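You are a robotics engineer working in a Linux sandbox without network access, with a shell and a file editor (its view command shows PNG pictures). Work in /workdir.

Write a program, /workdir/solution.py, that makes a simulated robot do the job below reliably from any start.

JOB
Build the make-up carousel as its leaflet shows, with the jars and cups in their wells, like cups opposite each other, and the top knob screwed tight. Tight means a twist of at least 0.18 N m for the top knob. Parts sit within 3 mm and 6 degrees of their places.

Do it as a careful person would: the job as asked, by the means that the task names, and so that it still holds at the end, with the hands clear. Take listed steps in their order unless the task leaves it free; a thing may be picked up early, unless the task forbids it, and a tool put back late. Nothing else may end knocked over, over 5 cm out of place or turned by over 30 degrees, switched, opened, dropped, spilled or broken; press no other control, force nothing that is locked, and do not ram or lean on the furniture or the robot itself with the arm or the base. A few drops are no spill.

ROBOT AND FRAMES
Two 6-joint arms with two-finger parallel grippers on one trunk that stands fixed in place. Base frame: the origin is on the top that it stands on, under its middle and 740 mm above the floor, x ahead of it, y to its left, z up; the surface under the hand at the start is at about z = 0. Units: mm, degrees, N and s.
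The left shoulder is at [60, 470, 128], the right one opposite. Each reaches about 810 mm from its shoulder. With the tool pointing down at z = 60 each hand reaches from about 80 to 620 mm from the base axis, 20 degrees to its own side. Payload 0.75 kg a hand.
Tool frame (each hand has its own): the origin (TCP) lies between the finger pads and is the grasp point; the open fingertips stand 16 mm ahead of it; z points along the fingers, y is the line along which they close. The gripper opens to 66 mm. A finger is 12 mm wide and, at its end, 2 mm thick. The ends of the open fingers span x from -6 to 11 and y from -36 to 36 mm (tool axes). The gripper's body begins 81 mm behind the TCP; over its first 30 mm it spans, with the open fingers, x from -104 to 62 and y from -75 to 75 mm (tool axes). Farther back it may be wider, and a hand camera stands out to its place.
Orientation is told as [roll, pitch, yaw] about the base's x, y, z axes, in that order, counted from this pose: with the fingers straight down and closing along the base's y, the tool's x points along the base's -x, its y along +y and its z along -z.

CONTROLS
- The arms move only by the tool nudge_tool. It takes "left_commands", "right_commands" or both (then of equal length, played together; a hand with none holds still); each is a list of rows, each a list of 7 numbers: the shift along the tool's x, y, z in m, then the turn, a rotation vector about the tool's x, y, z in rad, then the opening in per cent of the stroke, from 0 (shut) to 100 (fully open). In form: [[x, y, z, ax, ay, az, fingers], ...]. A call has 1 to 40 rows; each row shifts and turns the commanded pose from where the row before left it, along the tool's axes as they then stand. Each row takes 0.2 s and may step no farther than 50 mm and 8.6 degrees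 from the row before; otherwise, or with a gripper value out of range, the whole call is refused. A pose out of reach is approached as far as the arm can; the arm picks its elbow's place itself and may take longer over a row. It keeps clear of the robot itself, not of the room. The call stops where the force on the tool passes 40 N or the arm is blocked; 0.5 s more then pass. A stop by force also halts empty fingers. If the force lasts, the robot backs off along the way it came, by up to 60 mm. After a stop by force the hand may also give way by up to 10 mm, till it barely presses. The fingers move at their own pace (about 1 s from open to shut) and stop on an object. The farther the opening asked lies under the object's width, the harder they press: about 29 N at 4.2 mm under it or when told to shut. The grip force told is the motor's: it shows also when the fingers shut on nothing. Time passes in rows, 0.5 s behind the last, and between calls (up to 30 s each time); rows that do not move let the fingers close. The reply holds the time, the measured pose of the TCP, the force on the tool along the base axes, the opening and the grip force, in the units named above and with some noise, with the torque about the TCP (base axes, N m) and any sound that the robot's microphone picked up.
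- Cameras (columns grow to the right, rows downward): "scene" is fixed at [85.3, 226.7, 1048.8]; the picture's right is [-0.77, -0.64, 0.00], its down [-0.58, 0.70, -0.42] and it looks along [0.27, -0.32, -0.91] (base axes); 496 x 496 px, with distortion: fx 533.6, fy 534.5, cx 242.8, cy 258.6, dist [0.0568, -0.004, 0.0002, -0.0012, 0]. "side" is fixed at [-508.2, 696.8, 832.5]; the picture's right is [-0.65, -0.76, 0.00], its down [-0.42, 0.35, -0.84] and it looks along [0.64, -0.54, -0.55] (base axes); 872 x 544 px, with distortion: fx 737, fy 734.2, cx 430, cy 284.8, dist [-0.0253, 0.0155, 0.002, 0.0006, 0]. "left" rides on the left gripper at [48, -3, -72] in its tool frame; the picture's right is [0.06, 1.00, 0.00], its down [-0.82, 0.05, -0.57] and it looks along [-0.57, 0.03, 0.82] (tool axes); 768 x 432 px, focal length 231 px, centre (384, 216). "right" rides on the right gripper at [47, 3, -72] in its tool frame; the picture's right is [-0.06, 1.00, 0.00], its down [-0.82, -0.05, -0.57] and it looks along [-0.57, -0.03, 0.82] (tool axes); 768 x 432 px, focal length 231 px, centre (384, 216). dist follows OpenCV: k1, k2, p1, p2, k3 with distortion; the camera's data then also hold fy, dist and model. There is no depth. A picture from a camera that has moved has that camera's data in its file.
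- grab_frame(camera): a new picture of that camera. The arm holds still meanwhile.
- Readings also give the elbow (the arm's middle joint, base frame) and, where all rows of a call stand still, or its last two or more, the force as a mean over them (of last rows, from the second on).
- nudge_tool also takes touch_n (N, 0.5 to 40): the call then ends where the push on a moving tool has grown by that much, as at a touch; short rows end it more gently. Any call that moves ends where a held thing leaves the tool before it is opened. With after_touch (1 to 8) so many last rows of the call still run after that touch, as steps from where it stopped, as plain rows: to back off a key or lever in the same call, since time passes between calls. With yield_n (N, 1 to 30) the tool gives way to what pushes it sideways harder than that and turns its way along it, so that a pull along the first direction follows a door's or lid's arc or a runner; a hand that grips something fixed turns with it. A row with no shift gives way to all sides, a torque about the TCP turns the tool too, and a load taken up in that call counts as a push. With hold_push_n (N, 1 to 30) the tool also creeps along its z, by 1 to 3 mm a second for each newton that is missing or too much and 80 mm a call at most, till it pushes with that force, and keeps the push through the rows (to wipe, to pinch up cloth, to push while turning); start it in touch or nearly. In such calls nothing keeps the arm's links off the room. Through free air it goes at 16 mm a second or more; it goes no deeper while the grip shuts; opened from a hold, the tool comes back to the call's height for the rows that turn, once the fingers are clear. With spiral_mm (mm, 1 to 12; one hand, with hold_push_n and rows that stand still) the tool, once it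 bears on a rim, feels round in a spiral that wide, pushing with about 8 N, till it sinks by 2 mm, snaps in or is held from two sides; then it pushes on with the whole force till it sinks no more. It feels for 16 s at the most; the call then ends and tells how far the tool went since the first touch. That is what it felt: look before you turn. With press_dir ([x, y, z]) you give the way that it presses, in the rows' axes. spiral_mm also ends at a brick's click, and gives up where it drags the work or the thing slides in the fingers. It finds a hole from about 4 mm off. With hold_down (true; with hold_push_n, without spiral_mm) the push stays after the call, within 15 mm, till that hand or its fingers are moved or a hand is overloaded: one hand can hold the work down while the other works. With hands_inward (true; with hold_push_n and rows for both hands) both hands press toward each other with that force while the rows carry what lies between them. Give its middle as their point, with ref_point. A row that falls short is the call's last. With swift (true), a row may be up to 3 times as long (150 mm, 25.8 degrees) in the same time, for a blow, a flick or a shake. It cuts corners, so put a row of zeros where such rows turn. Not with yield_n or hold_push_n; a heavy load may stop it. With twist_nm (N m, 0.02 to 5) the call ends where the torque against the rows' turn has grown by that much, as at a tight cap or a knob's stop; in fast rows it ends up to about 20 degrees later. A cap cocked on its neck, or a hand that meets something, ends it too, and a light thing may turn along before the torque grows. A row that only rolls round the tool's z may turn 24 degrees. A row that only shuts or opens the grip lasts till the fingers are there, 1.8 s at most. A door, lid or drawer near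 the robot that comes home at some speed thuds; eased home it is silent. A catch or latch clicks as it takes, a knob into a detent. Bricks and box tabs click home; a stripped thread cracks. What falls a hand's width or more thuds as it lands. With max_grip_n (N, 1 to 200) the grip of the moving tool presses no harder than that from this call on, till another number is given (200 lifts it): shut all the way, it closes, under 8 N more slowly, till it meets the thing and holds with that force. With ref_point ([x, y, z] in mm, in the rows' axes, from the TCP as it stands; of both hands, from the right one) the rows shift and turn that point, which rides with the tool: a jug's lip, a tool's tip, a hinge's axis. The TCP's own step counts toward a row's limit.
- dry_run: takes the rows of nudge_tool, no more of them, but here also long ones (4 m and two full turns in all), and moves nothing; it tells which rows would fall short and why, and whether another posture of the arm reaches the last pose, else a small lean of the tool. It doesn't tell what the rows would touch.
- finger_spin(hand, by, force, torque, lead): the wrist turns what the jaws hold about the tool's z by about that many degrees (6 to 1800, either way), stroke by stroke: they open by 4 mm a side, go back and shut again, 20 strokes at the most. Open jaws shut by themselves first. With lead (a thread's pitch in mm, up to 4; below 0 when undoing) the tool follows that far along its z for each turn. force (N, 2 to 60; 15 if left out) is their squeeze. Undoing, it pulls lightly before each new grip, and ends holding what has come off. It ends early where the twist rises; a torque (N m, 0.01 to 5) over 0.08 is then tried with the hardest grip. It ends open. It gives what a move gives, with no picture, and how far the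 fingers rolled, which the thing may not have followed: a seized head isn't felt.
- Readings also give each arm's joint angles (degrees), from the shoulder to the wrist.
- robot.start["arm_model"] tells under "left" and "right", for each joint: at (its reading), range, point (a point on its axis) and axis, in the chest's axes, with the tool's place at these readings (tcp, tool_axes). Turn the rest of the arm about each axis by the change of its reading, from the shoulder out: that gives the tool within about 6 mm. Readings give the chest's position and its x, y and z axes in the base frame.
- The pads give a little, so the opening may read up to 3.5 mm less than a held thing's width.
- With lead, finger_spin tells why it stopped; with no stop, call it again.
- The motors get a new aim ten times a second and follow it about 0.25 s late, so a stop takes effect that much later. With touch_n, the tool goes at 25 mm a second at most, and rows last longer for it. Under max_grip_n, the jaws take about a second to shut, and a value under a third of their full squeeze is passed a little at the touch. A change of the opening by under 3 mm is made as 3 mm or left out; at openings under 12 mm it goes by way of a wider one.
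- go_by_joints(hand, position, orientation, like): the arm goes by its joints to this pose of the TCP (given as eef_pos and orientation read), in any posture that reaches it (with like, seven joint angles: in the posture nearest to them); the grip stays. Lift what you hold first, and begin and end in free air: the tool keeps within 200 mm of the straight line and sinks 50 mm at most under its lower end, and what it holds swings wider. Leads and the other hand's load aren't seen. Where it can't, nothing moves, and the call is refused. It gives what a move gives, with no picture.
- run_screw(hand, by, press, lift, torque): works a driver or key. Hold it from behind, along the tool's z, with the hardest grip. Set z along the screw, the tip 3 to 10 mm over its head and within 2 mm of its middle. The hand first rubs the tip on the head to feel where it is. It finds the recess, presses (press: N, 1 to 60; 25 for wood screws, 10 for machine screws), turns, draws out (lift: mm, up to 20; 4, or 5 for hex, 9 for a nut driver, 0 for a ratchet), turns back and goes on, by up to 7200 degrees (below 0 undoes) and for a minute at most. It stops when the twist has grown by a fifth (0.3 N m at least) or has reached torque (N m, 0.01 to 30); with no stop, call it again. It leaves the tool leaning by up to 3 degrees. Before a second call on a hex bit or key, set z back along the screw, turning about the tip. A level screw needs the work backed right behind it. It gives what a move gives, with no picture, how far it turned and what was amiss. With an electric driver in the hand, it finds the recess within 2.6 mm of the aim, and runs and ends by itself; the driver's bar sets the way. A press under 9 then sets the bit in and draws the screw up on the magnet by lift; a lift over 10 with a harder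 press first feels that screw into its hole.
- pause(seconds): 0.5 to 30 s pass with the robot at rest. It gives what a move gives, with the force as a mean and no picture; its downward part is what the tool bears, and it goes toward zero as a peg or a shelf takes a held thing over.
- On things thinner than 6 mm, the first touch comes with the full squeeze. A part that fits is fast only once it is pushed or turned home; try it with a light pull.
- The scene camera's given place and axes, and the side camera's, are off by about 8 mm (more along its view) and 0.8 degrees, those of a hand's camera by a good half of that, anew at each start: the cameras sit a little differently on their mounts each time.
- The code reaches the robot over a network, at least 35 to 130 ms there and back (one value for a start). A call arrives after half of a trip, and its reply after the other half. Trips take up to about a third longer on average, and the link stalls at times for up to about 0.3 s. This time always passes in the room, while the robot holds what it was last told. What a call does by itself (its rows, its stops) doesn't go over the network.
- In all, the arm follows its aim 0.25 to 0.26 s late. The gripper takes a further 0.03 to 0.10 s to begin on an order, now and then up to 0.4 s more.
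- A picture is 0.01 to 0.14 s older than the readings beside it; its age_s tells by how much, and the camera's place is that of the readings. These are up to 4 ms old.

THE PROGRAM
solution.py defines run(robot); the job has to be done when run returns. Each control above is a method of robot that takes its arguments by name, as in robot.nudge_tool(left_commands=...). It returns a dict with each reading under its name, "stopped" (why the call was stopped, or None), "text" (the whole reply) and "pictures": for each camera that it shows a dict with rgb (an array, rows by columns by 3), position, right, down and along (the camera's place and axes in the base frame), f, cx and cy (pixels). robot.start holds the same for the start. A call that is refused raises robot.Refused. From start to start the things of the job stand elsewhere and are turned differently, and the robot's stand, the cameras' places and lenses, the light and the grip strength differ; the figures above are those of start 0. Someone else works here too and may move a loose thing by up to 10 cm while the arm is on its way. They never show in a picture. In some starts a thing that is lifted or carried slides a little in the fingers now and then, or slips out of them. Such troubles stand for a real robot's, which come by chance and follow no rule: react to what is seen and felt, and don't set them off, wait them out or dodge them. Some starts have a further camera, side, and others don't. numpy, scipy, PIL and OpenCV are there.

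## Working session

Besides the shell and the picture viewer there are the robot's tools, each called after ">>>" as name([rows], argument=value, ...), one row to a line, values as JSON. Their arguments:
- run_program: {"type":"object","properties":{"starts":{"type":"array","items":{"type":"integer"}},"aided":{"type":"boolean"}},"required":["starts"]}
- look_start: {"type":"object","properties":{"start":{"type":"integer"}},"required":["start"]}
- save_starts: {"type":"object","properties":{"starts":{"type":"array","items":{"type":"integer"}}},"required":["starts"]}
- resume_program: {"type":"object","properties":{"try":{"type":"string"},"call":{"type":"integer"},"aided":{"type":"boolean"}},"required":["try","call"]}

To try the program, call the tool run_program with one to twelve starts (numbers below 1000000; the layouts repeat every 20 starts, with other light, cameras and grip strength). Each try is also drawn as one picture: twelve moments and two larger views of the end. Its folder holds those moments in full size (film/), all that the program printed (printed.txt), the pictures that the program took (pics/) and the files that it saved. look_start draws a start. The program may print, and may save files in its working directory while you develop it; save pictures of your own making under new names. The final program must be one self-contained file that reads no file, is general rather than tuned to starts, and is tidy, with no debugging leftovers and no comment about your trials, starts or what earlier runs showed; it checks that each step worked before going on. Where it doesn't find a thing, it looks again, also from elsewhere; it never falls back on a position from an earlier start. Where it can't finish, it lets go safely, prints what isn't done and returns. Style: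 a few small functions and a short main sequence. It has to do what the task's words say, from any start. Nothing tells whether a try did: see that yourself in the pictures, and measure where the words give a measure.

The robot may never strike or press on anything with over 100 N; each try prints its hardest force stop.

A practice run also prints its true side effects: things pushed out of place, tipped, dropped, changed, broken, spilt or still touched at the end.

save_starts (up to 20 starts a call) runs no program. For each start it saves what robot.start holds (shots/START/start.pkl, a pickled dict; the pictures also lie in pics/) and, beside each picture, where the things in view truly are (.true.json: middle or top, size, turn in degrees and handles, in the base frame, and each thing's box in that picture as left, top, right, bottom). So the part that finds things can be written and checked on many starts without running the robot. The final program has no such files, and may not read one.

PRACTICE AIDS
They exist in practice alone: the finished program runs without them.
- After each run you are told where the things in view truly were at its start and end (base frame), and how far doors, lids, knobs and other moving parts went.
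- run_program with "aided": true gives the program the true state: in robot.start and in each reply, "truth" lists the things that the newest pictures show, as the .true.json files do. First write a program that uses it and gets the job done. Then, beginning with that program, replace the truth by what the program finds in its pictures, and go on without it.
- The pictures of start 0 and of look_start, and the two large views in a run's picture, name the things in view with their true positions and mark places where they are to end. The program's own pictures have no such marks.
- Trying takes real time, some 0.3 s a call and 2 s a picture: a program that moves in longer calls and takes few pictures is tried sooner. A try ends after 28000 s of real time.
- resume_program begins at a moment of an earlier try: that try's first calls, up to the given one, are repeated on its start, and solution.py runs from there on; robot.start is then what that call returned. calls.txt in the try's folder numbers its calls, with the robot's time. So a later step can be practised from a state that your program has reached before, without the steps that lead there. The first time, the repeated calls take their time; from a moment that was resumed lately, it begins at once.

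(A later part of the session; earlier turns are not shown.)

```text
truly, at the start (base frame, mm): carousel foot middle [390.0, 15.0, 91.0], turned -90.0 degrees; bearing ring middle [380.0, 387.0, 13.0], turned 110.0 degrees; spacer sleeve middle [440.0, 390.0, 16.0], turned -90.0 degrees; collar middle [282.0, 15.0, 13.0], turned 60.0 degrees; large tier middle [425.0, 240.0, 39.0], turned -90.0 degrees; small tier middle [418.0, -184.0, 29.0], turned -150.0 degrees; divider middle [365.0, -335.0, 31.0], turned -90.0 degrees; powder jar middle [280.0, 145.0, 23.0], turned -90.0 degrees; tall cup middle [290.0, -115.0, 27.0], turned -90.0 degrees; divider middle [410.0, -335.0, 31.0], turned -90.0 degrees; powder jar middle [280.0, 210.0, 23.0], turned -90.0 degrees; low cup middle [277.0, -197.0, 21.0], turned 136.0 degrees; divider middle [455.0, -335.0, 31.0], turned -90.0 degrees; powder jar middle [296.0, 264.0, 23.0], turned -162.0 degrees; tall cup middle [230.0, -362.0, 23.0], turned -100.0 degrees; divider middle [500.0, -335.0, 31.0], turned -90.0 degrees
truly, at the end (base frame, mm): carousel foot middle [164.0, -6.0, 83.0], turned 165.0 degrees; bearing ring middle [164.0, -6.0, 19.0], turned 17.0 degrees; spacer sleeve middle [164.0, -6.0, 94.0], turned 179.0 degrees; collar middle [164.0, -6.0, 148.0], turned 104.0 degrees; large tier middle [164.0, -6.0, 55.0], turned 168.0 degrees; small tier middle [164.0, -6.0, 123.0], turned -103.0 degrees; divider middle [214.0, -17.0, 48.0], turned 168.0 degrees; powder jar middle [117.0, -37.0, 42.0], turned -176.0 degrees; tall cup middle [200.0, 17.0, 125.0], turned -118.0 degrees; divider middle [155.0, -54.0, 48.0], turned -102.0 degrees; powder jar middle [195.0, -52.0, 42.0], turned 132.0 degrees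; low cup middle [141.0, 31.0, 119.0], turned -161.0 degrees; divider middle [175.0, 43.0, 48.0], turned -101.0 degrees; powder jar middle [210.0, 24.0, 42.0], turned -90.0 degrees; tall cup middle [127.0, -29.0, 125.0], turned -81.0 degrees; divider middle [115.0, 4.0, 48.0], turned 168.0 degrees
28.80 32.30
 stroke 0.82 176.15 ft 0.10
   sight #828 [-0.2 -0.5 -0.4 0.0 0.0 -0.0] 0.92 1.00
   settle 2 [0.3 0.8 -0.6]
   grip 27.90 32.00
 stroke 0.51 175.78 ft 0.07
   sight #846 [0.1 0.1 -0.7 0.0 -0.0 -0.0] 0.96 1.00
   settle 2 [0.5 0.0 1.3]
   grip 28.80 32.40
 stroke 0.63 175.12 ft 0.06
   sight #864 [-0.1 -0.2 -0.6 -0.0 -0.1 0.0] 0.93 1.00
   settle 2 [0.2 0.0 1.9]
   grip 28.20 32.30
 stroke 0.84 174.51 ft 0.08
   sight #907 [0.1 -0.3 -0.9 -0.0 -0.1 0.0] 0.93 1.00
   settle 2 [-0.4 0.2 0.0]
   grip 28.80 31.30
 stroke 0.62 173.66 ft 0.08
   sight #925 [-0.2 -0.0 -0.5 -0.0 -0.0 -0.0] 0.91 1.00
   settle 2 [0.1 0.0 2.7]
   grip 28.20 31.30
 stroke 0.58 173.14 ft 0.08
   sight #943 [-0.1 -0.3 -0.4 -0.1 0.0 0.0] 0.90 1.00
   settle 4 [-1.0 0.2 0.3]
   grip 28.80 31.20
 stroke 0.70 172.74 ft 0.08
   sight #963 [-0.1 -0.3 -0.5 0.0 -0.1 -0.0] 0.91 1.00
   settle 2 [-0.1 0.5 1.6]
   grip 28.20 31.50
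 stroke 2.57 172.22 ft 0.29
   sight #975 [0.2 0.1 0.1 -0.1 0.0 -0.0] 0.86 1.00
The carousel is built and its knob is tight.



................................................................................................................................................................................................................................................................................................................................................................................................................................................................................................................................................................................................................................................................................................................................................................................................................................................................................................................................................................................................................................................................................................................................................................................................................................................
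SUMMARY t 1980.9 cpu 202 steps 20
221#97 held foot [-1.7 -0.2 -2.1 -0.2 1.6 0.1] 0.86
880#417 held powder jar [-0.4 0.3 -3.8 -0.2 -0.6 0.0] 0.97
1163#547 held tall cup [0.7 0.2 -4.2 -0.2 1.2 0.0] 0.81
1235#586 misplaced low cup [2.8 1.1 0.1 -2.5 -0.5 0.0]

start 154: the program ran to its end; ended at 2082 s after 1002 calls; force stops 0; side effects: none; picture: runs/049_start154/film.png
truly, at the start (base frame, mm): carousel foot middle [445.0, -95.0, 91.0], turned -88.0 degrees; bearing ring middle [175.0, 121.0, 5.0], turned 67.0 degrees; spacer sleeve middle [428.0, 333.0, 16.0], turned 17.0 degrees; collar middle [378.0, 14.0, 13.0], turned -22.0 degrees; large tier middle [425.0, 140.0, 39.0], turned -90.0 degrees; small tier middle [404.0, -304.0, 29.0], turned -92.0 degrees; divider middle [365.0, -435.0, 31.0], turned -90.0 degrees; powder jar middle [280.0, 45.0, 23.0], turned -90.0 degrees; tall cup middle [292.0, -199.0, 27.0], turned -11.0 degrees; divider middle [410.0, -435.0, 31.0], turned -90.0 degrees; powder jar middle [307.0, -46.0, 23.0], turned 85.0 degrees; low cup middle [373.0, -202.0, 21.0], turned -6.0 degrees; divider middle [455.0, -435.0, 31.0], turned -90.0 degrees; powder jar middle [280.0, 175.0, 23.0], turned -90.0 degrees; tall cup middle [195.0, -415.0, 19.0], turned 143.0 degrees; divider middle [500.0, -435.0, 31.0], turned -90.0 degrees
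truly, at the end (base frame, mm): carousel foot middle [166.0, -3.0, 83.0], turned 13.0 degrees; bearing ring middle [165.0, -2.0, 19.0], turned 43.0 degrees; spacer sleeve middle [166.0, -2.0, 94.0], turned 95.0 degrees; collar middle [166.0, -2.0, 148.0], turned 86.0 degrees; large tier middle [166.0, -3.0, 55.0], turned -24.0 degrees; small tier middle [166.0, -2.0, 123.0], turned -22.0 degrees; divider middle [186.0, 42.0, 48.0], turned -114.0 degrees; powder jar middle [218.0, 16.0, 42.0], turned -69.0 degrees; tall cup middle [150.0, 37.0, 125.0], turned 21.0 degrees; divider middle [121.0, 17.0, 48.0], turned -24.0 degrees; powder jar middle [185.0, -55.0, 42.0], turned 135.0 degrees; low cup middle [206.0, 14.0, 119.0], turned -24.0 degrees; divider middle [146.0, -48.0, 48.0], turned 66.0 degrees; powder jar middle [146.0, 49.0, 42.0], turned -81.0 degrees; tall cup middle [182.0, -42.0, 125.0], turned 53.0 degrees; divider middle [211.0, -23.0, 48.0], turned -24.0 degrees
 0.57 175.33 ft 0.09
   sight #842 [-0.2 0.1 -0.7 0.1 -0.1 -0.0] 0.90 1.00
   settle 2 [0.3 -0.2 2.5]
   grip 29.30 20.10
 stroke 0.74 174.58 ft 0.05
   sight #860 [0.2 0.0 -0.3 0.0 -0.0 -0.0] 0.93 1.00
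   settle 2 [0.4 0.0 3.5]
   grip 28.60 19.80
 stroke 0.61 174.29 ft 0.07
   sight #878 [-0.3 0.0 -0.4 0.1 -0.1 0.0] 0.94 1.00
   settle 2 [0.7 -0.4 3.1]
   grip 29.10 20.00
 stroke 0.63 173.90 ft 0.07
   sight #896 [0.2 0.2 -0.8 0.1 0.0 0.0] 0.89 1.00
   settle 2 [0.1 -0.4 3.2]
   grip 28.60 20.00
 stroke 0.53 173.05 ft 0.09
   sight #914 [0.0 0.1 -0.5 0.1 -0.1 0.0] 0.90 1.00
   settle 3 [0.5 -0.1 3.6]
   grip 29.10 20.20
 stroke 0.70 172.53 ft 0.10
   sight #933 [-0.1 0.2 -0.6 0.1 0.0 0.0] 0.94 1.00
   settle 3 [-0.1 -0.1 2.8]
   grip 28.70 19.60
 stroke 2.03 171.93 ft 0.33
   sight #957 [4.3 -2.6 -0.8 0.1 -0.0 0.0] 0.88 1.00
   settle 3 [0.6 -0.4 -0.2]
   grip 28.70 19.80
 stroke 1.95 171.12 ft 0.29
   sight #979 [3.1 -1.6 0.1 0.0 -0.0 -0.0] 0.85 1.00
   settle 2 [0.3 0.3 2.6]
   grip 28.60 20.40
 stroke 1.99 171.25 ft 0.26
   sight #997 [4.4 -0.8 0.4 0.1 0.0 0.0] 0.93 1.00
The carousel is built and its knob is tight.



................................................................................................................................................................................................................................................................................................................................................................................................................................................................................................................................................................................................................................................................................................................................................................................................................................................................................................................................................................................................................................................................................................................................................................................................................................................
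SUMMARY t 2082.4 cpu 224 steps 20
222#97 held foot [-8.1 4.4 0.4 2.4 4.6 -0.0] 0.96
788#369 powder jar x2
1248#581 rearrange low cup [253.3 -479.3 8.7] 32.07

start 155: the program ran to its end; ended at 2131 s after 1021 calls; force stops 0; side effects: none; picture: runs/049_start155/film.png
truly, at the start (base frame, mm): carousel foot middle [402.0, 37.0, 91.0], turned -173.0 degrees; bearing ring middle [350.0, 390.0, 13.0], turned -90.0 degrees; spacer sleeve middle [400.0, 395.0, 16.0], turned 92.0 degrees; collar middle [286.0, -52.0, 13.0], turned -65.0 degrees; large tier middle [425.0, 240.0, 39.0], turned -90.0 degrees; small tier middle [417.0, -187.0, 29.0], turned -117.0 degrees; divider middle [365.0, -335.0, 31.0], turned -90.0 degrees; powder jar middle [272.0, 119.0, 23.0], turned 179.0 degrees; tall cup middle [290.0, -115.0, 27.0], turned -90.0 degrees; divider middle [410.0, -335.0, 31.0], turned -90.0 degrees; powder jar middle [303.0, 199.0, 23.0], turned 95.0 degrees; low cup middle [290.0, -183.0, 21.0], turned -90.0 degrees; divider middle [455.0, -335.0, 31.0], turned -90.0 degrees; powder jar middle [300.0, 277.0, 23.0], turned 173.0 degrees; tall cup middle [153.0, -347.0, 19.0], turned 55.0 degrees; divider middle [500.0, -335.0, 31.0], turned -90.0 degrees
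truly, at the end (base frame, mm): carousel foot middle [167.0, 3.0, 83.0], turned 78.0 degrees; bearing ring middle [166.0, 3.0, 19.0], turned 180.0 degrees; spacer sleeve middle [167.0, 3.0, 94.0], turned 8.0 degrees; collar middle [166.0, 3.0, 148.0], turned 61.0 degrees; large tier middle [167.0, 3.0, 55.0], turned -14.0 degrees; small tier middle [166.0, 3.0, 123.0], turned -104.0 degrees; divider middle [179.0, 50.0, 48.0], turned -104.0 degrees; powder jar middle [214.0, 31.0, 42.0], turned -91.0 degrees; tall cup middle [203.0, 26.0, 125.0], turned -119.0 degrees; divider middle [214.0, -10.0, 48.0], turned -14.0 degrees; powder jar middle [195.0, -45.0, 42.0], turned 80.0 degrees; low cup middle [144.0, 40.0, 119.0], turned -27.0 degrees; divider middle [117.0, 15.0, 48.0], turned -14.0 degrees; powder jar middle [119.0, -26.0, 42.0], turned 64.0 degrees; tall cup middle [130.0, -19.0, 125.0], turned 26.0 degrees; divider middle [155.0, -46.0, 48.0], turned 76.0 degrees
 0.1 -0.0] 0.93 1.00
   settle 3 [0.2 -0.0 -0.1]
   grip 28.20 22.80
 stroke 0.71 176.30 ft 0.07
   sight #867 [-0.0 -0.3 -0.7 -0.0 0.0 -0.0] 0.92 1.00
   settle 3 [-0.5 -0.3 1.9]
   grip 28.70 22.20
 stroke 0.92 175.61 ft 0.08
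   sight #903 [2.3 -1.8 -0.5 0.0 -0.0 0.0] 0.93 1.00
   settle 2 [0.2 -0.4 -3.7]
   grip 28.60 22.50
 stroke 0.68 175.13 ft 0.07
   sight #921 [-0.2 -0.4 -0.4 -0.0 -0.1 -0.0] 0.92 1.00
   settle 3 [1.0 0.0 -1.1]
   grip 28.40 22.90
 stroke 0.79 174.68 ft 0.08
   sight #940 [1.1 -0.9 -0.5 -0.1 0.0 -0.0] 0.94 1.00
   settle 2 [0.4 0.8 1.6]
   grip 28.90 22.90
 stroke 0.75 174.18 ft 0.07
   sight #958 [-0.1 0.0 -0.5 -0.0 0.0 -0.0] 0.91 1.00
   settle 5 [0.5 -0.2 -0.6]
   grip 28.20 23.00
 stroke 0.70 173.66 ft 0.06
   sight #979 [0.1 -0.3 -0.7 -0.0 0.0 0.0] 0.88 1.00
   settle 3 [0.9 -0.4 3.2]
   grip 29.10 22.50
 stroke 0.71 172.97 ft 0.10
   sight #998 [-0.3 -0.2 -0.5 -0.0 0.0 -0.0] 0.91 1.00
   settle 5 [0.8 0.4 -1.3]
   grip 28.10 22.80
 stroke 2.30 172.46 ft 0.33
   sight #1016 [0.6 0.4 -0.5 -0.1 0.1 0.0] 0.86 1.00
The carousel is built and its knob is tight.



................................................................................................................................................................................................................................................................................................................................................................................................................................................................................................................................................................................................................................................................................................................................................................................................................................................................................................................................................................................................................................................................................................................................................................................................................................................
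SUMMARY t 2131.2 cpu 159 steps 20
231#99 held foot [-2.8 -0.4 -1.1 -0.4 1.9 -0.0] 0.84
760#356 held powder jar [1.5 1.4 -2.0 2.6 -2.6 0.0] 0.76
1472#683 rearrange top knob [284.4 -5.0 8.0] 0.00

start 156: the program ran to its end; ended at 2157 s after 980 calls; force stops 0; side effects: none; picture: runs/049_start156/film.png
truly, at the start (base frame, mm): carousel foot middle [400.0, -9.0, 91.0], turned -6.0 degrees; bearing ring middle [357.0, 411.0, 13.0], turned -139.0 degrees; spacer sleeve middle [482.0, 400.0, 16.0], turned 172.0 degrees; collar middle [342.0, 98.0, 13.0], turned -57.0 degrees; large tier middle [425.0, 240.0, 39.0], turned -90.0 degrees; small tier middle [440.0, -185.0, 29.0], turned -90.0 degrees; divider middle [365.0, -335.0, 31.0], turned -90.0 degrees; powder jar middle [280.0, 145.0, 23.0], turned -90.0 degrees; tall cup middle [332.0, -124.0, 27.0], turned 92.0 degrees; divider middle [410.0, -335.0, 31.0], turned -90.0 degrees; powder jar middle [280.0, 210.0, 23.0], turned -90.0 degrees; low cup middle [270.0, -126.0, 21.0], turned -84.0 degrees; divider middle [455.0, -335.0, 31.0], turned -90.0 degrees; powder jar middle [280.0, 275.0, 23.0], turned -90.0 degrees; tall cup middle [168.0, -278.0, 19.0], turned -169.0 degrees; divider middle [500.0, -335.0, 31.0], turned -90.0 degrees
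truly, at the end (base frame, mm): carousel foot middle [155.0, 6.0, 83.0], turned 98.0 degrees; bearing ring middle [155.0, 6.0, 19.0], turned 63.0 degrees; spacer sleeve middle [155.0, 6.0, 94.0], turned 20.0 degrees; collar middle [155.0, 7.0, 148.0], turned -125.0 degrees; large tier middle [155.0, 6.0, 55.0], turned 149.0 degrees; small tier middle [155.0, 7.0, 123.0], turned -118.0 degrees; divider middle [129.0, -36.0, 48.0], turned 58.0 degrees; powder jar middle [101.0, -7.0, 42.0], turned 163.0 degrees; tall cup middle [196.0, 20.0, 125.0], turned 70.0 degrees; divider middle [197.0, -20.0, 48.0], turned 149.0 degrees; powder jar middle [168.0, -48.0, 42.0], turned 94.0 degrees; low cup middle [142.0, 48.0, 119.0], turned -37.0 degrees; divider middle [111.0, 32.0, 48.0], turned -31.0 degrees; tall cup middle [114.0, -6.0, 125.0], turned 148.0 degrees; divider middle [181.0, 47.0, 48.0], turned -122.0 degrees; powder jar middle [210.0, 19.0, 42.0], turned 69.0 degrees
  grip 28.80 33.00
 stroke 0.62 176.44 ft 0.06
   sight #847 [-0.0 0.1 -0.7 0.0 -0.0 0.0] 0.89 1.00
   settle 4 [-0.2 0.1 0.7]
   grip 28.00 33.20
 stroke 0.61 175.76 ft 0.09
   sight #867 [-0.1 -0.3 -0.8 0.0 0.0 0.0] 0.94 1.00
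   settle 2 [0.5 0.3 1.1]
   grip 28.80 32.40
 stroke 0.52 174.99 ft 0.05
   sight #885 [0.1 -0.1 -0.4 -0.1 -0.1 -0.0] 0.90 1.00
   settle 2 [0.7 0.4 2.4]
   grip 28.30 32.40
 stroke 0.63 174.59 ft 0.08
   sight #903 [0.1 -0.3 -0.8 -0.0 -0.0 0.0] 0.91 1.00
   settle 3 [0.4 0.4 1.5]
   grip 28.90 32.70
 stroke 0.64 173.81 ft 0.07
   sight #922 [-0.1 -0.5 -0.4 -0.1 -0.1 0.0] 0.89 0.99
   settle 3 [-0.0 -0.2 2.3]
   grip 28.30 33.10
 stroke 0.71 173.38 ft 0.08
   sight #941 [0.0 -0.2 -0.3 -0.1 -0.1 0.0] 0.90 1.00
   settle 2 [0.0 0.7 -0.6]
   grip 28.80 32.60
 stroke 0.76 173.07 ft 0.07
   sight #959 [-0.1 -0.1 -0.8 -0.0 -0.0 0.0] 0.88 0.99
   settle 4 [0.4 -0.7 1.9]
   grip 28.30 33.20
 stroke 2.39 172.24 ft 0.38
   sight #975 [0.2 -0.3 0.0 -0.1 0.1 0.0] 0.87 1.00
The carousel is built and its knob is tight.



................................................................................................................................................................................................................................................................................................................................................................................................................................................................................................................................................................................................................................................................................................................................................................................................................................................................................................................................................................................................................................................................................................................................................................................................................................................
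SUMMARY t 2157.4 cpu 186 steps 20
555#247 held divider [-0.0 -0.0 -2.5 -1.9 0.6 0.1] 0.90
660#289 held divider [-0.0 0.2 -2.6 -1.9 0.6 0.3] 0.95
1361#605 held low cup [-0.4 -1.3 -3.6 0.8 0.1 0.0] 0.66
1504#662 rearrange top knob [269.6 5.0 8.0] 0.00

start 157: the program ran to its end; ended at 2076 s after 975 calls; force stops 0; side effects: none; picture: runs/049_start157/film.png
truly, at the start (base frame, mm): carousel foot middle [390.0, 15.0, 91.0], turned -90.0 degrees; bearing ring middle [368.0, 385.0, 13.0], turned 163.0 degrees; spacer sleeve middle [484.0, 378.0, 16.0], turned -125.0 degrees; collar middle [357.0, 120.0, 13.0], turned -49.0 degrees; large tier middle [425.0, 240.0, 39.0], turned -90.0 degrees; small tier middle [440.0, -185.0, 29.0], turned -90.0 degrees; divider middle [365.0, -335.0, 31.0], turned -90.0 degrees; powder jar middle [280.0, 145.0, 23.0], turned -90.0 degrees; tall cup middle [309.0, -125.0, 27.0], turned -26.0 degrees; divider middle [410.0, -335.0, 31.0], turned -90.0 degrees; powder jar middle [271.0, 196.0, 23.0], turned 120.0 degrees; low cup middle [290.0, -183.0, 21.0], turned -90.0 degrees; divider middle [455.0, -335.0, 31.0], turned -90.0 degrees; powder jar middle [280.0, 275.0, 23.0], turned -90.0 degrees; tall cup middle [181.0, -303.0, 19.0], turned 10.0 degrees; divider middle [500.0, -335.0, 31.0], turned -90.0 degrees
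truly, at the end (base frame, mm): carousel foot middle [168.0, 5.0, 83.0], turned 165.0 degrees; bearing ring middle [168.0, 5.0, 19.0], turned 79.0 degrees; spacer sleeve middle [168.0, 5.0, 94.0], turned 179.0 degrees; collar middle [168.0, 6.0, 148.0], turned -46.0 degrees; large tier middle [168.0, 5.0, 55.0], turned -147.0 degrees; small tier middle [168.0, 6.0, 123.0], turned -57.0 degrees; divider middle [196.0, -38.0, 48.0], turned 123.0 degrees; powder jar middle [114.0, 16.0, 42.0], turned 139.0 degrees; tall cup middle [210.0, -3.0, 125.0], turned -97.0 degrees; divider middle [127.0, -22.0, 48.0], turned -147.0 degrees; powder jar middle [157.0, -49.0, 42.0], turned 77.0 degrees; low cup middle [177.0, 48.0, 119.0], turned -71.0 degrees; divider middle [209.0, 32.0, 48.0], turned -146.0 degrees; powder jar middle [180.0, 60.0, 42.0], turned 29.0 degrees; tall cup middle [126.0, 15.0, 125.0], turned -62.0 degrees; divider middle [141.0, 46.0, 48.0], turned 124.0 degrees
0.0] 0.97 1.00
   settle 2 [-0.1 -0.4 1.6]
   grip 28.80 21.00
 stroke 0.52 175.97 ft 0.08
   sight #830 [-0.4 0.5 -0.6 0.0 0.1 0.0] 0.93 1.00
   settle 2 [0.3 -0.5 3.3]
   grip 29.10 20.60
 stroke 0.60 175.33 ft 0.06
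   sight #848 [-0.3 -0.1 -0.8 0.0 0.1 0.0] 0.95 1.00
   settle 2 [-0.7 -0.1 1.4]
   grip 28.60 20.90
 stroke 0.54 174.57 ft 0.08
   sight #866 [-0.1 0.4 -0.5 0.1 0.1 -0.0] 0.95 1.00
   settle 2 [-0.0 0.1 0.6]
   grip 29.10 21.20
 stroke 0.46 174.03 ft 0.09
   sight #884 [0.0 -0.1 -0.5 0.1 0.1 -0.0] 0.96 1.00
   settle 2 [0.2 -0.8 2.4]
   grip 28.30 20.50
 stroke 0.64 173.53 ft 0.05
   sight #902 [0.2 0.1 -0.6 0.0 0.1 -0.0] 0.96 1.00
   settle 3 [-0.4 -0.3 1.4]
   grip 29.10 21.10
 stroke 0.61 172.88 ft 0.07
   sight #921 [-0.0 -0.1 -0.5 0.1 0.1 0.0] 0.97 1.00
   settle 2 [-0.5 0.3 2.7]
   grip 28.30 20.80
 stroke 0.54 172.41 ft 0.06
   sight #939 [0.1 0.4 -0.7 0.1 0.1 -0.0] 0.96 1.00
   settle 2 [0.1 -0.8 0.3]
   grip 29.10 20.60
 stroke 1.84 171.67 ft 0.26
   sight #962 [-0.0 -0.1 -0.1 0.0 -0.0 0.0] 0.89 1.00
   settle 1 [0.9 0.2 -2.6]
   grip 28.30 21.00
 stroke 2.23 171.60 ft 0.33
   sight #970 [0.1 0.4 -0.1 0.1 0.1 0.0] 0.91 1.00
The carousel is built and its knob is tight.



................................................................................................................................................................................................................................................................................................................................................................................................................................................................................................................................................................................................................................................................................................................................................................................................................................................................................................................................................................................................................................................................................................................................................................................................................................................
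SUMMARY t 2076.0 cpu 164 steps 20
1436#654 rearrange top knob [268.1 -44.3 8.0] 0.00

start 158: the program ran to its end; ended at 2077 s after 985 calls; force stops 0; side effects: none; picture: runs/049_start158/film.png
truly, at the start (base frame, mm): carousel foot middle [390.0, 15.0, 91.0], turned -90.0 degrees; bearing ring middle [377.0, 419.0, 13.0], turned -80.0 degrees; spacer sleeve middle [480.0, 409.0, 16.0], turned 144.0 degrees; collar middle [291.0, 99.0, 13.0], turned -24.0 degrees; large tier middle [425.0, 240.0, 39.0], turned -90.0 degrees; small tier middle [440.0, -185.0, 29.0], turned -90.0 degrees; divider middle [365.0, -335.0, 31.0], turned -90.0 degrees; powder jar middle [278.0, 2.0, 23.0], turned -14.0 degrees; tall cup middle [290.0, -115.0, 27.0], turned -90.0 degrees; divider middle [410.0, -335.0, 31.0], turned -90.0 degrees; powder jar middle [280.0, 210.0, 23.0], turned -90.0 degrees; low cup middle [335.0, -254.0, 21.0], turned -20.0 degrees; divider middle [455.0, -335.0, 31.0], turned -90.0 degrees; powder jar middle [280.0, 275.0, 23.0], turned -90.0 degrees; tall cup middle [159.0, -259.0, 19.0], turned -104.0 degrees; divider middle [500.0, -335.0, 31.0], turned -90.0 degrees
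truly, at the end (base frame, mm): carousel foot middle [163.0, 8.0, 83.0], turned 165.0 degrees; bearing ring middle [163.0, 8.0, 19.0], turned 107.0 degrees; spacer sleeve middle [162.0, 8.0, 94.0], turned -169.0 degrees; collar middle [163.0, 8.0, 148.0], turned -34.0 degrees; large tier middle [163.0, 8.0, 55.0], turned -12.0 degrees; small tier middle [162.0, 8.0, 123.0], turned -13.0 degrees; divider middle [174.0, 57.0, 48.0], turned -102.0 degrees; powder jar middle [192.0, -39.0, 42.0], turned -91.0 degrees; tall cup middle [140.0, 44.0, 125.0], turned -28.0 degrees; divider middle [211.0, -3.0, 48.0], turned -13.0 degrees; powder jar middle [210.0, 37.0, 42.0], turned -159.0 degrees; low cup middle [199.0, 31.0, 119.0], turned -28.0 degrees; divider middle [115.0, 18.0, 48.0], turned -12.0 degrees; powder jar middle [133.0, 55.0, 42.0], turned 75.0 degrees; tall cup middle [185.0, -29.0, 125.0], turned -43.0 degrees; divider middle [153.0, -41.0, 48.0], turned -102.0 degrees
0.1 -0.1 0.0] 0.88 1.00
   settle 2 [0.1 -0.2 1.6]
   grip 28.70 33.10
 stroke 0.71 175.22 ft 0.06
   sight #875 [-0.1 0.1 -0.6 0.1 -0.1 0.0] 0.94 1.00
   settle 2 [0.3 -0.4 1.8]
   grip 28.40 32.50
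 stroke 0.70 174.65 ft 0.08
   sight #893 [-0.1 0.0 -0.6 0.1 -0.0 0.0] 0.87 1.00
   settle 2 [0.1 -0.3 2.2]
   grip 28.90 33.10
 stroke 0.72 174.05 ft 0.07
   sight #911 [0.1 0.1 -0.3 0.1 -0.0 -0.0] 0.89 1.00
   settle 2 [0.1 -0.4 0.3]
   grip 28.10 33.20
 stroke 0.69 173.70 ft 0.06
   sight #929 [-0.2 0.3 -0.4 0.0 -0.0 -0.0] 0.91 1.00
   settle 2 [0.6 -0.2 3.2]
   grip 28.90 33.30
 stroke 0.56 173.29 ft 0.08
   sight #947 [-0.3 -0.0 -0.7 0.1 -0.0 0.0] 0.90 1.00
   settle 2 [-0.7 -0.2 0.3]
   grip 28.10 33.60
 stroke 0.74 172.59 ft 0.11
   sight #965 [0.1 0.3 -0.6 0.1 -0.0 0.0] 0.88 1.00
   settle 2 [0.2 0.0 2.3]
   grip 28.90 33.10
 stroke 2.25 171.96 ft 0.36
   sight #980 [-0.2 -0.4 -0.2 0.1 0.0 -0.0] 0.96 1.00
The carousel is built and its knob is tight.



................................................................................................................................................................................................................................................................................................................................................................................................................................................................................................................................................................................................................................................................................................................................................................................................................................................................................................................................................................................................................................................................................................................................................................................................................................................
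SUMMARY t 2077.3 cpu 181 steps 20
769#366 insert powder jar: the left arm was stopped: stopped in row 6 (left hand): the held thing left the tool; the commanded pose is no
854#417 recount 9 -> 10
854#417 survey 18 lacks
941#447 held powder jar [-0.3 0.1 -4.3 0.4 0.2 -0.0] 1.00
1467#678 rearrange top knob [271.6 -46.7 8.0] 0.00

start 159: the program ran to its end; ended at 2179 s after 1031 calls; force stops 0; side effects: none; picture: runs/049_start159/film.png
truly, at the start (base frame, mm): carousel foot middle [390.0, -85.0, 91.0], turned -90.0 degrees; bearing ring middle [191.0, 194.0, 5.0], turned -87.0 degrees; spacer sleeve middle [444.0, 326.0, 16.0], turned 131.0 degrees; collar middle [272.0, -23.0, 13.0], turned -90.0 degrees; large tier middle [425.0, 140.0, 39.0], turned -90.0 degrees; small tier middle [440.0, -285.0, 29.0], turned -90.0 degrees; divider middle [365.0, -435.0, 31.0], turned -90.0 degrees; powder jar middle [290.0, 32.0, 23.0], turned 32.0 degrees; tall cup middle [325.0, -191.0, 27.0], turned 30.0 degrees; divider middle [410.0, -435.0, 31.0], turned -90.0 degrees; powder jar middle [280.0, 110.0, 23.0], turned -90.0 degrees; low cup middle [290.0, -283.0, 21.0], turned -90.0 degrees; divider middle [455.0, -435.0, 31.0], turned -90.0 degrees; powder jar middle [280.0, 175.0, 23.0], turned -90.0 degrees; tall cup middle [304.0, -394.0, 27.0], turned -173.0 degrees; divider middle [500.0, -435.0, 31.0], turned -90.0 degrees
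truly, at the end (base frame, mm): carousel foot middle [161.0, 4.0, 83.0], turned 16.0 degrees; bearing ring middle [161.0, 4.0, 19.0], turned -97.0 degrees; spacer sleeve middle [161.0, 3.0, 94.0], turned 78.0 degrees; collar middle [161.0, 3.0, 148.0], turned 166.0 degrees; large tier middle [161.0, 3.0, 55.0], turned -72.0 degrees; small tier middle [161.0, 3.0, 123.0], turned 18.0 degrees; divider middle [208.0, 19.0, 48.0], turned -162.0 degrees; powder jar middle [136.0, -47.0, 42.0], turned -85.0 degrees; tall cup middle [142.0, -35.0, 125.0], turned 53.0 degrees; divider middle [177.0, -43.0, 48.0], turned 108.0 degrees; powder jar middle [112.0, 28.0, 42.0], turned -178.0 degrees; low cup middle [123.0, 22.0, 119.0], turned 25.0 degrees; divider middle [115.0, -12.0, 48.0], turned -162.0 degrees; powder jar middle [211.0, -22.0, 42.0], turned 84.0 degrees; tall cup middle [180.0, 42.0, 125.0], turned -129.0 degrees; divider middle [146.0, 50.0, 48.0], turned 108.0 degrees
850 [0.1 -0.2 -0.6 0.1 -0.2 -0.0] 0.92 1.00
   settle 2 [-0.7 -0.4 2.0]
   grip 28.30 33.30
 stroke 0.74 175.18 ft 0.07
   sight #868 [-0.2 -0.1 -0.5 0.1 -0.1 -0.0] 0.91 1.00
   settle 4 [-0.2 0.9 2.3]
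   grip 28.80 32.50
 stroke 0.51 174.67 ft 0.05
   sight #888 [-1.4 0.5 -0.7 0.1 -0.2 0.0] 0.92 1.00
   settle 3 [0.0 0.2 3.5]
   grip 28.60 32.90
 stroke 0.74 173.99 ft 0.06
   sight #907 [-0.2 0.4 -0.7 0.1 -0.1 -0.0] 0.90 1.00
   settle 3 [-0.2 -0.1 1.1]
   grip 28.80 33.20
 stroke 0.65 173.32 ft 0.08
   sight #926 [-0.1 0.2 -0.3 0.1 -0.1 -0.0] 0.96 1.00
   settle 3 [0.5 0.5 2.4]
   grip 28.30 32.80
 stroke 0.80 173.06 ft 0.08
   sight #973 [-0.3 0.6 -0.6 0.1 -0.2 -0.0] 0.94 1.00
   settle 3 [0.0 -0.7 0.9]
   grip 28.80 32.60
 stroke 0.57 172.47 ft 0.07
   sight #992 [0.0 -0.0 -0.8 0.1 -0.2 0.0] 0.92 1.00
   settle 2 [0.5 -0.5 3.0]
   grip 28.30 32.90
 stroke 0.90 171.66 ft 0.09
   sight #1010 [0.0 -0.2 -0.3 0.0 -0.2 -0.0] 0.93 1.00
   settle 2 [-0.0 -0.9 2.1]
   grip 28.80 33.00
 stroke 2.47 171.35 ft 0.36
   sight #1026 [0.1 0.7 -0.5 0.1 -0.1 -0.0] 0.95 1.00
The carousel is built and its knob is tight.



................................................................................................................................................................................................................................................................................................................................................................................................................................................................................................................................................................................................................................................................................................................................................................................................................................................................................................................................................................................................................................................................................................................................................................................................................................................
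SUMMARY t 2179.1 cpu 213 steps 20
462#210 held divider [1.3 2.1 0.5 2.0 -1.1 -0.2] 0.95
910#422 reversed powder jar 20.68
1359#620 rearrange low cup [246.8 -500.7 7.3] 27.71
```

```bash
cd /workdir/dev; grep -n -E "recount|Trouble|pick|check|insert|survey|seat|misplaced|turn" ../runs/049_start152/printed.txt | head -120
```

```text
4:survey 26 pictures [247.5 -400.5] [526.5 436.5] lar(426,243,8) sma(443,-180,8) foo(392,19,8) div(504,-329,11) div(459,-330,11) div(414,-330,11) div(369,-330,11) rin(350,393,8) tal(113,-304,0) tal(283,-105,8) low(326,-266,8) jar(281,212,8) jar(275,121,8) jar(288,266,8) jar(201,374,0) kno(342,-180,8) sle(454,420,8) col(337,-117,8) low(251,-403,7/27)
5: pick foot left [392.8 19.2 8.0] tilt 0.00 lean 24.00 yaw -60.55 t 163.80
18: pick bearing ring left [350.1 393.6 8.0] tilt 0.00 lean 0.00 yaw 80.00 t 241.80
24: insert [161.1 5.8 14.0] yaw -84.64
31:   seated #123 [0.0 0.2 -1.3 -2.4 -1.8 -0.0] 0.93 1.00
35: pick large tier left [426.0 244.0 8.0] tilt 0.00 lean 0.00 yaw -39.55 t 300.60
41: insert [161.5 6.4 24.0] yaw -54.80
47:   seated #150 [-0.2 -0.3 -1.0 0.1 -0.2 -0.1] 0.81 0.95
50: pick divider right [370.0 -330.8 11.0] tilt 0.00 lean 10.00 yaw 90.42 t 346.50
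56: insert [209.3 -6.7 28.0] yaw -15.11
65:   seated #182 [1.4 -1.1 1.2 -1.9 -0.4 0.0] 0.87 1.00
68: pick divider right [415.0 -330.4 11.0] tilt 0.00 lean 10.00 yaw 90.39 t 413.60
74: insert [147.7 -40.8 28.0] yaw 75.56
83:   seated #210 [-0.8 -0.1 0.9 -2.2 1.9 0.9] 0.82 0.94
86: turn -90
92: pick divider right [459.6 -330.1 11.0] tilt 0.00 lean 10.00 yaw 90.42 t 510.70
98: insert [208.9 -6.6 28.0] yaw -14.86
107:   seated #256 [1.3 -0.2 1.4 -0.3 -0.8 -0.6] 0.87 0.96
110: turn -90
116: pick divider right [504.7 -329.6 11.0] tilt 0.00 lean 10.00 yaw -89.60 t 609.50
122: insert [209.4 -5.5 28.0] yaw -14.30
131:   seated #302 [1.6 -0.2 1.4 -0.2 -0.7 -0.5] 0.80 0.98
134: pick powder jar left [275.2 121.9 8.0] tilt 0.00 lean 24.00 yaw -60.00 t 672.90
140: insert [208.6 36.8 28.0] yaw 31.68
147:   seated #327 [-0.0 -0.3 0.4 0.5 -0.2 -0.0] 0.73 1.00
150: pick powder jar left [281.7 212.9 8.0] tilt 0.00 lean 24.00 yaw -79.99 t 728.20
156: insert [132.3 54.7 28.0] yaw -58.44
163:   seated #352 [-1.1 -0.6 -1.3 0.8 -0.1 -0.0] 0.89 1.00
166: pick powder jar left [288.8 266.1 8.0] tilt 0.00 lean 12.00 yaw -40.00 t 782.80
168:!! 792#358 pick powder jar: the powder jar is no longer there
169:Trouble: the powder jar is no longer there.
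170: recount 9 -> 9 [-0.2 -0.0 -90.2] cpu 8 pow 0.86 0.5/-0.7/0 | pow 0.81 1.0/-0.2/0 | div 0.80 0.8/0.5/0 | div 0.78 4.0/0.4/1 | pow 0.75 0.1/-22.3/0 | div 0.74 0.7/0.1/0 | div 0.74 0.8/0.4/0
171:survey 18 pictures [247.5 -400.5] [526.5 436.5] sma(444,-180,8) tal(283,-105,8) tal(113,-304,0) low(326,-266,8) jar(201,374,0) kno(342,-180,8) sle(454,420,8) col(337,-118,8) div(213,-4,28) low(251,-403,8/27)
172:!! 878#408 survey 18 lacks
174: pick divider right [213.3 -4.9 28.4] tilt 0.78 lean 20.00 yaw -13.36 t 878.90
180: insert [209.5 -3.8 28.0] yaw -12.89
189:   seated #433 [1.0 -0.1 1.4 -0.0 0.2 -0.2] 0.80 0.93
192: turn -90
198: pick powder jar left [201.7 374.8 0.0] tilt 0.00 lean 24.00 yaw -40.02 t 993.90
204: insert [131.2 54.6 28.0] yaw 122.06
211:   seated #474 [0.0 -0.8 0.2 0.7 0.2 -0.0] 0.72 1.00
213: recount 11 -> 11 [-0.1 0.5 0.8] cpu 11 pow 0.90 0.5/-1.8/1 | pow 0.88 1.5/1.0/0 | div 0.84 1.0/-0.2/1 | pow 0.83 0.9/-0.8/0 | div 0.81 0.3/-0.4/0 | div 0.80 1.0/-0.8/0 | div 0.80 1.7/-1.2/0 | pow 0.75 0.4/-16.9/1
215: pick spacer sleeve left [454.5 420.3 8.0] tilt 0.00 lean 12.00 yaw 80.00 t 1107.90
221: insert [162.1 6.6 86.0] yaw -80.89
228:   seated #513 [-0.4 0.1 -0.1 2.8 1.8 -0.0] 0.84 1.00
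230: recount 12 -> 12 [-0.1 -0.4 -1.0] cpu 13 pow 0.88 0.8/-1.3/0 | div 0.87 1.0/-0.5/0 | pow 0.87 0.7/-1.4/1 | pow 0.85 1.2/-1.0/1 | div 0.85 0.8/-0.6/0 | div 0.83 1.8/-1.0/0 | div 0.81 0.2/-0.5/0 | pow 0.62 0.4/-22.4/0
233: pick small tier right [444.1 -180.4 8.0] tilt 0.00 lean 0.00 yaw 40.41 t 1236.90
239: insert [161.4 6.7 102.0] yaw 118.53
245:   seated #558 [-0.4 0.8 0.2 -0.1 0.1 -0.3] 0.82 0.88
248: pick tall cup right [283.2 -105.5 8.0] tilt 0.00 lean 0.00 yaw 40.02 t 1292.70
254: insert [137.4 43.5 106.0] yaw 123.13
261:   seated #583 [0.6 -0.6 0.1 -1.1 -0.8 -0.0] 0.88 1.00
264: pick tall cup right [113.1 -304.5 0.0] tilt 0.00 lean 24.00 yaw 80.00 t 1342.80
270: insert [185.0 -29.3 106.0] yaw -56.54
277:   seated #607 [-0.1 0.4 0.5 -0.6 -0.4 -0.0] 0.93 1.00
280: pick low cup right [326.5 -266.4 8.0] tilt 0.00 lean 0.00 yaw 40.05 t 1392.70
286: insert [196.3 32.0 106.0] yaw 34.38
293:   seated #630 [-0.4 0.1 -0.5 -1.6 0.5 0.0] 0.84 1.00
296: pick low cup right [251.8 -403.8 7.6] tilt 27.31 lean 24.00 yaw -121.40 t 1436.00
302: insert [125.2 -16.9 106.0] yaw 34.85
309:   seated #653 [0.5 -0.4 0.3 -0.9 0.1 -0.0] 0.89 1.00
311: recount 17 -> 17 [0.4 -0.9 0.9] cpu 6 low 0.90 0.4/-1.4/0 | tal 0.88 0.8/-1.2/0 | tal 0.88 0.6/-1.3/0 | low 0.86 0.2/-1.3/0
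313: pick collar right [337.7 -118.1 8.0] tilt 0.00 lean 0.00 yaw 60.00 t 1524.10
319: insert [161.7 6.9 144.0] yaw 99.46
326:   seated #695 [-0.1 -0.6 -0.6 -1.7 -0.9 0.0] 0.82 1.00
328: recount 18 -> 18 [0.6 -1.1 0.5] cpu 7 low 0.91 0.5/-1.3/0 | tal 0.89 0.5/-1.1/0 | tal 0.88 0.3/-1.7/1 | low 0.85 0.2/-1.5/0
330: pick top knob right [342.3 -180.9 8.0] tilt 0.00 lean 0.00 yaw 39.99 t 1627.10
336: insert [161.6 6.9 160.0] yaw 99.62
344:   seated #736 [-0.0 -0.1 -0.5 0.5 0.0 0.0] 0.93 1.00
406:792#358 pick powder jar: the powder jar is no longer there
407:878#408 survey 18 lacks
```

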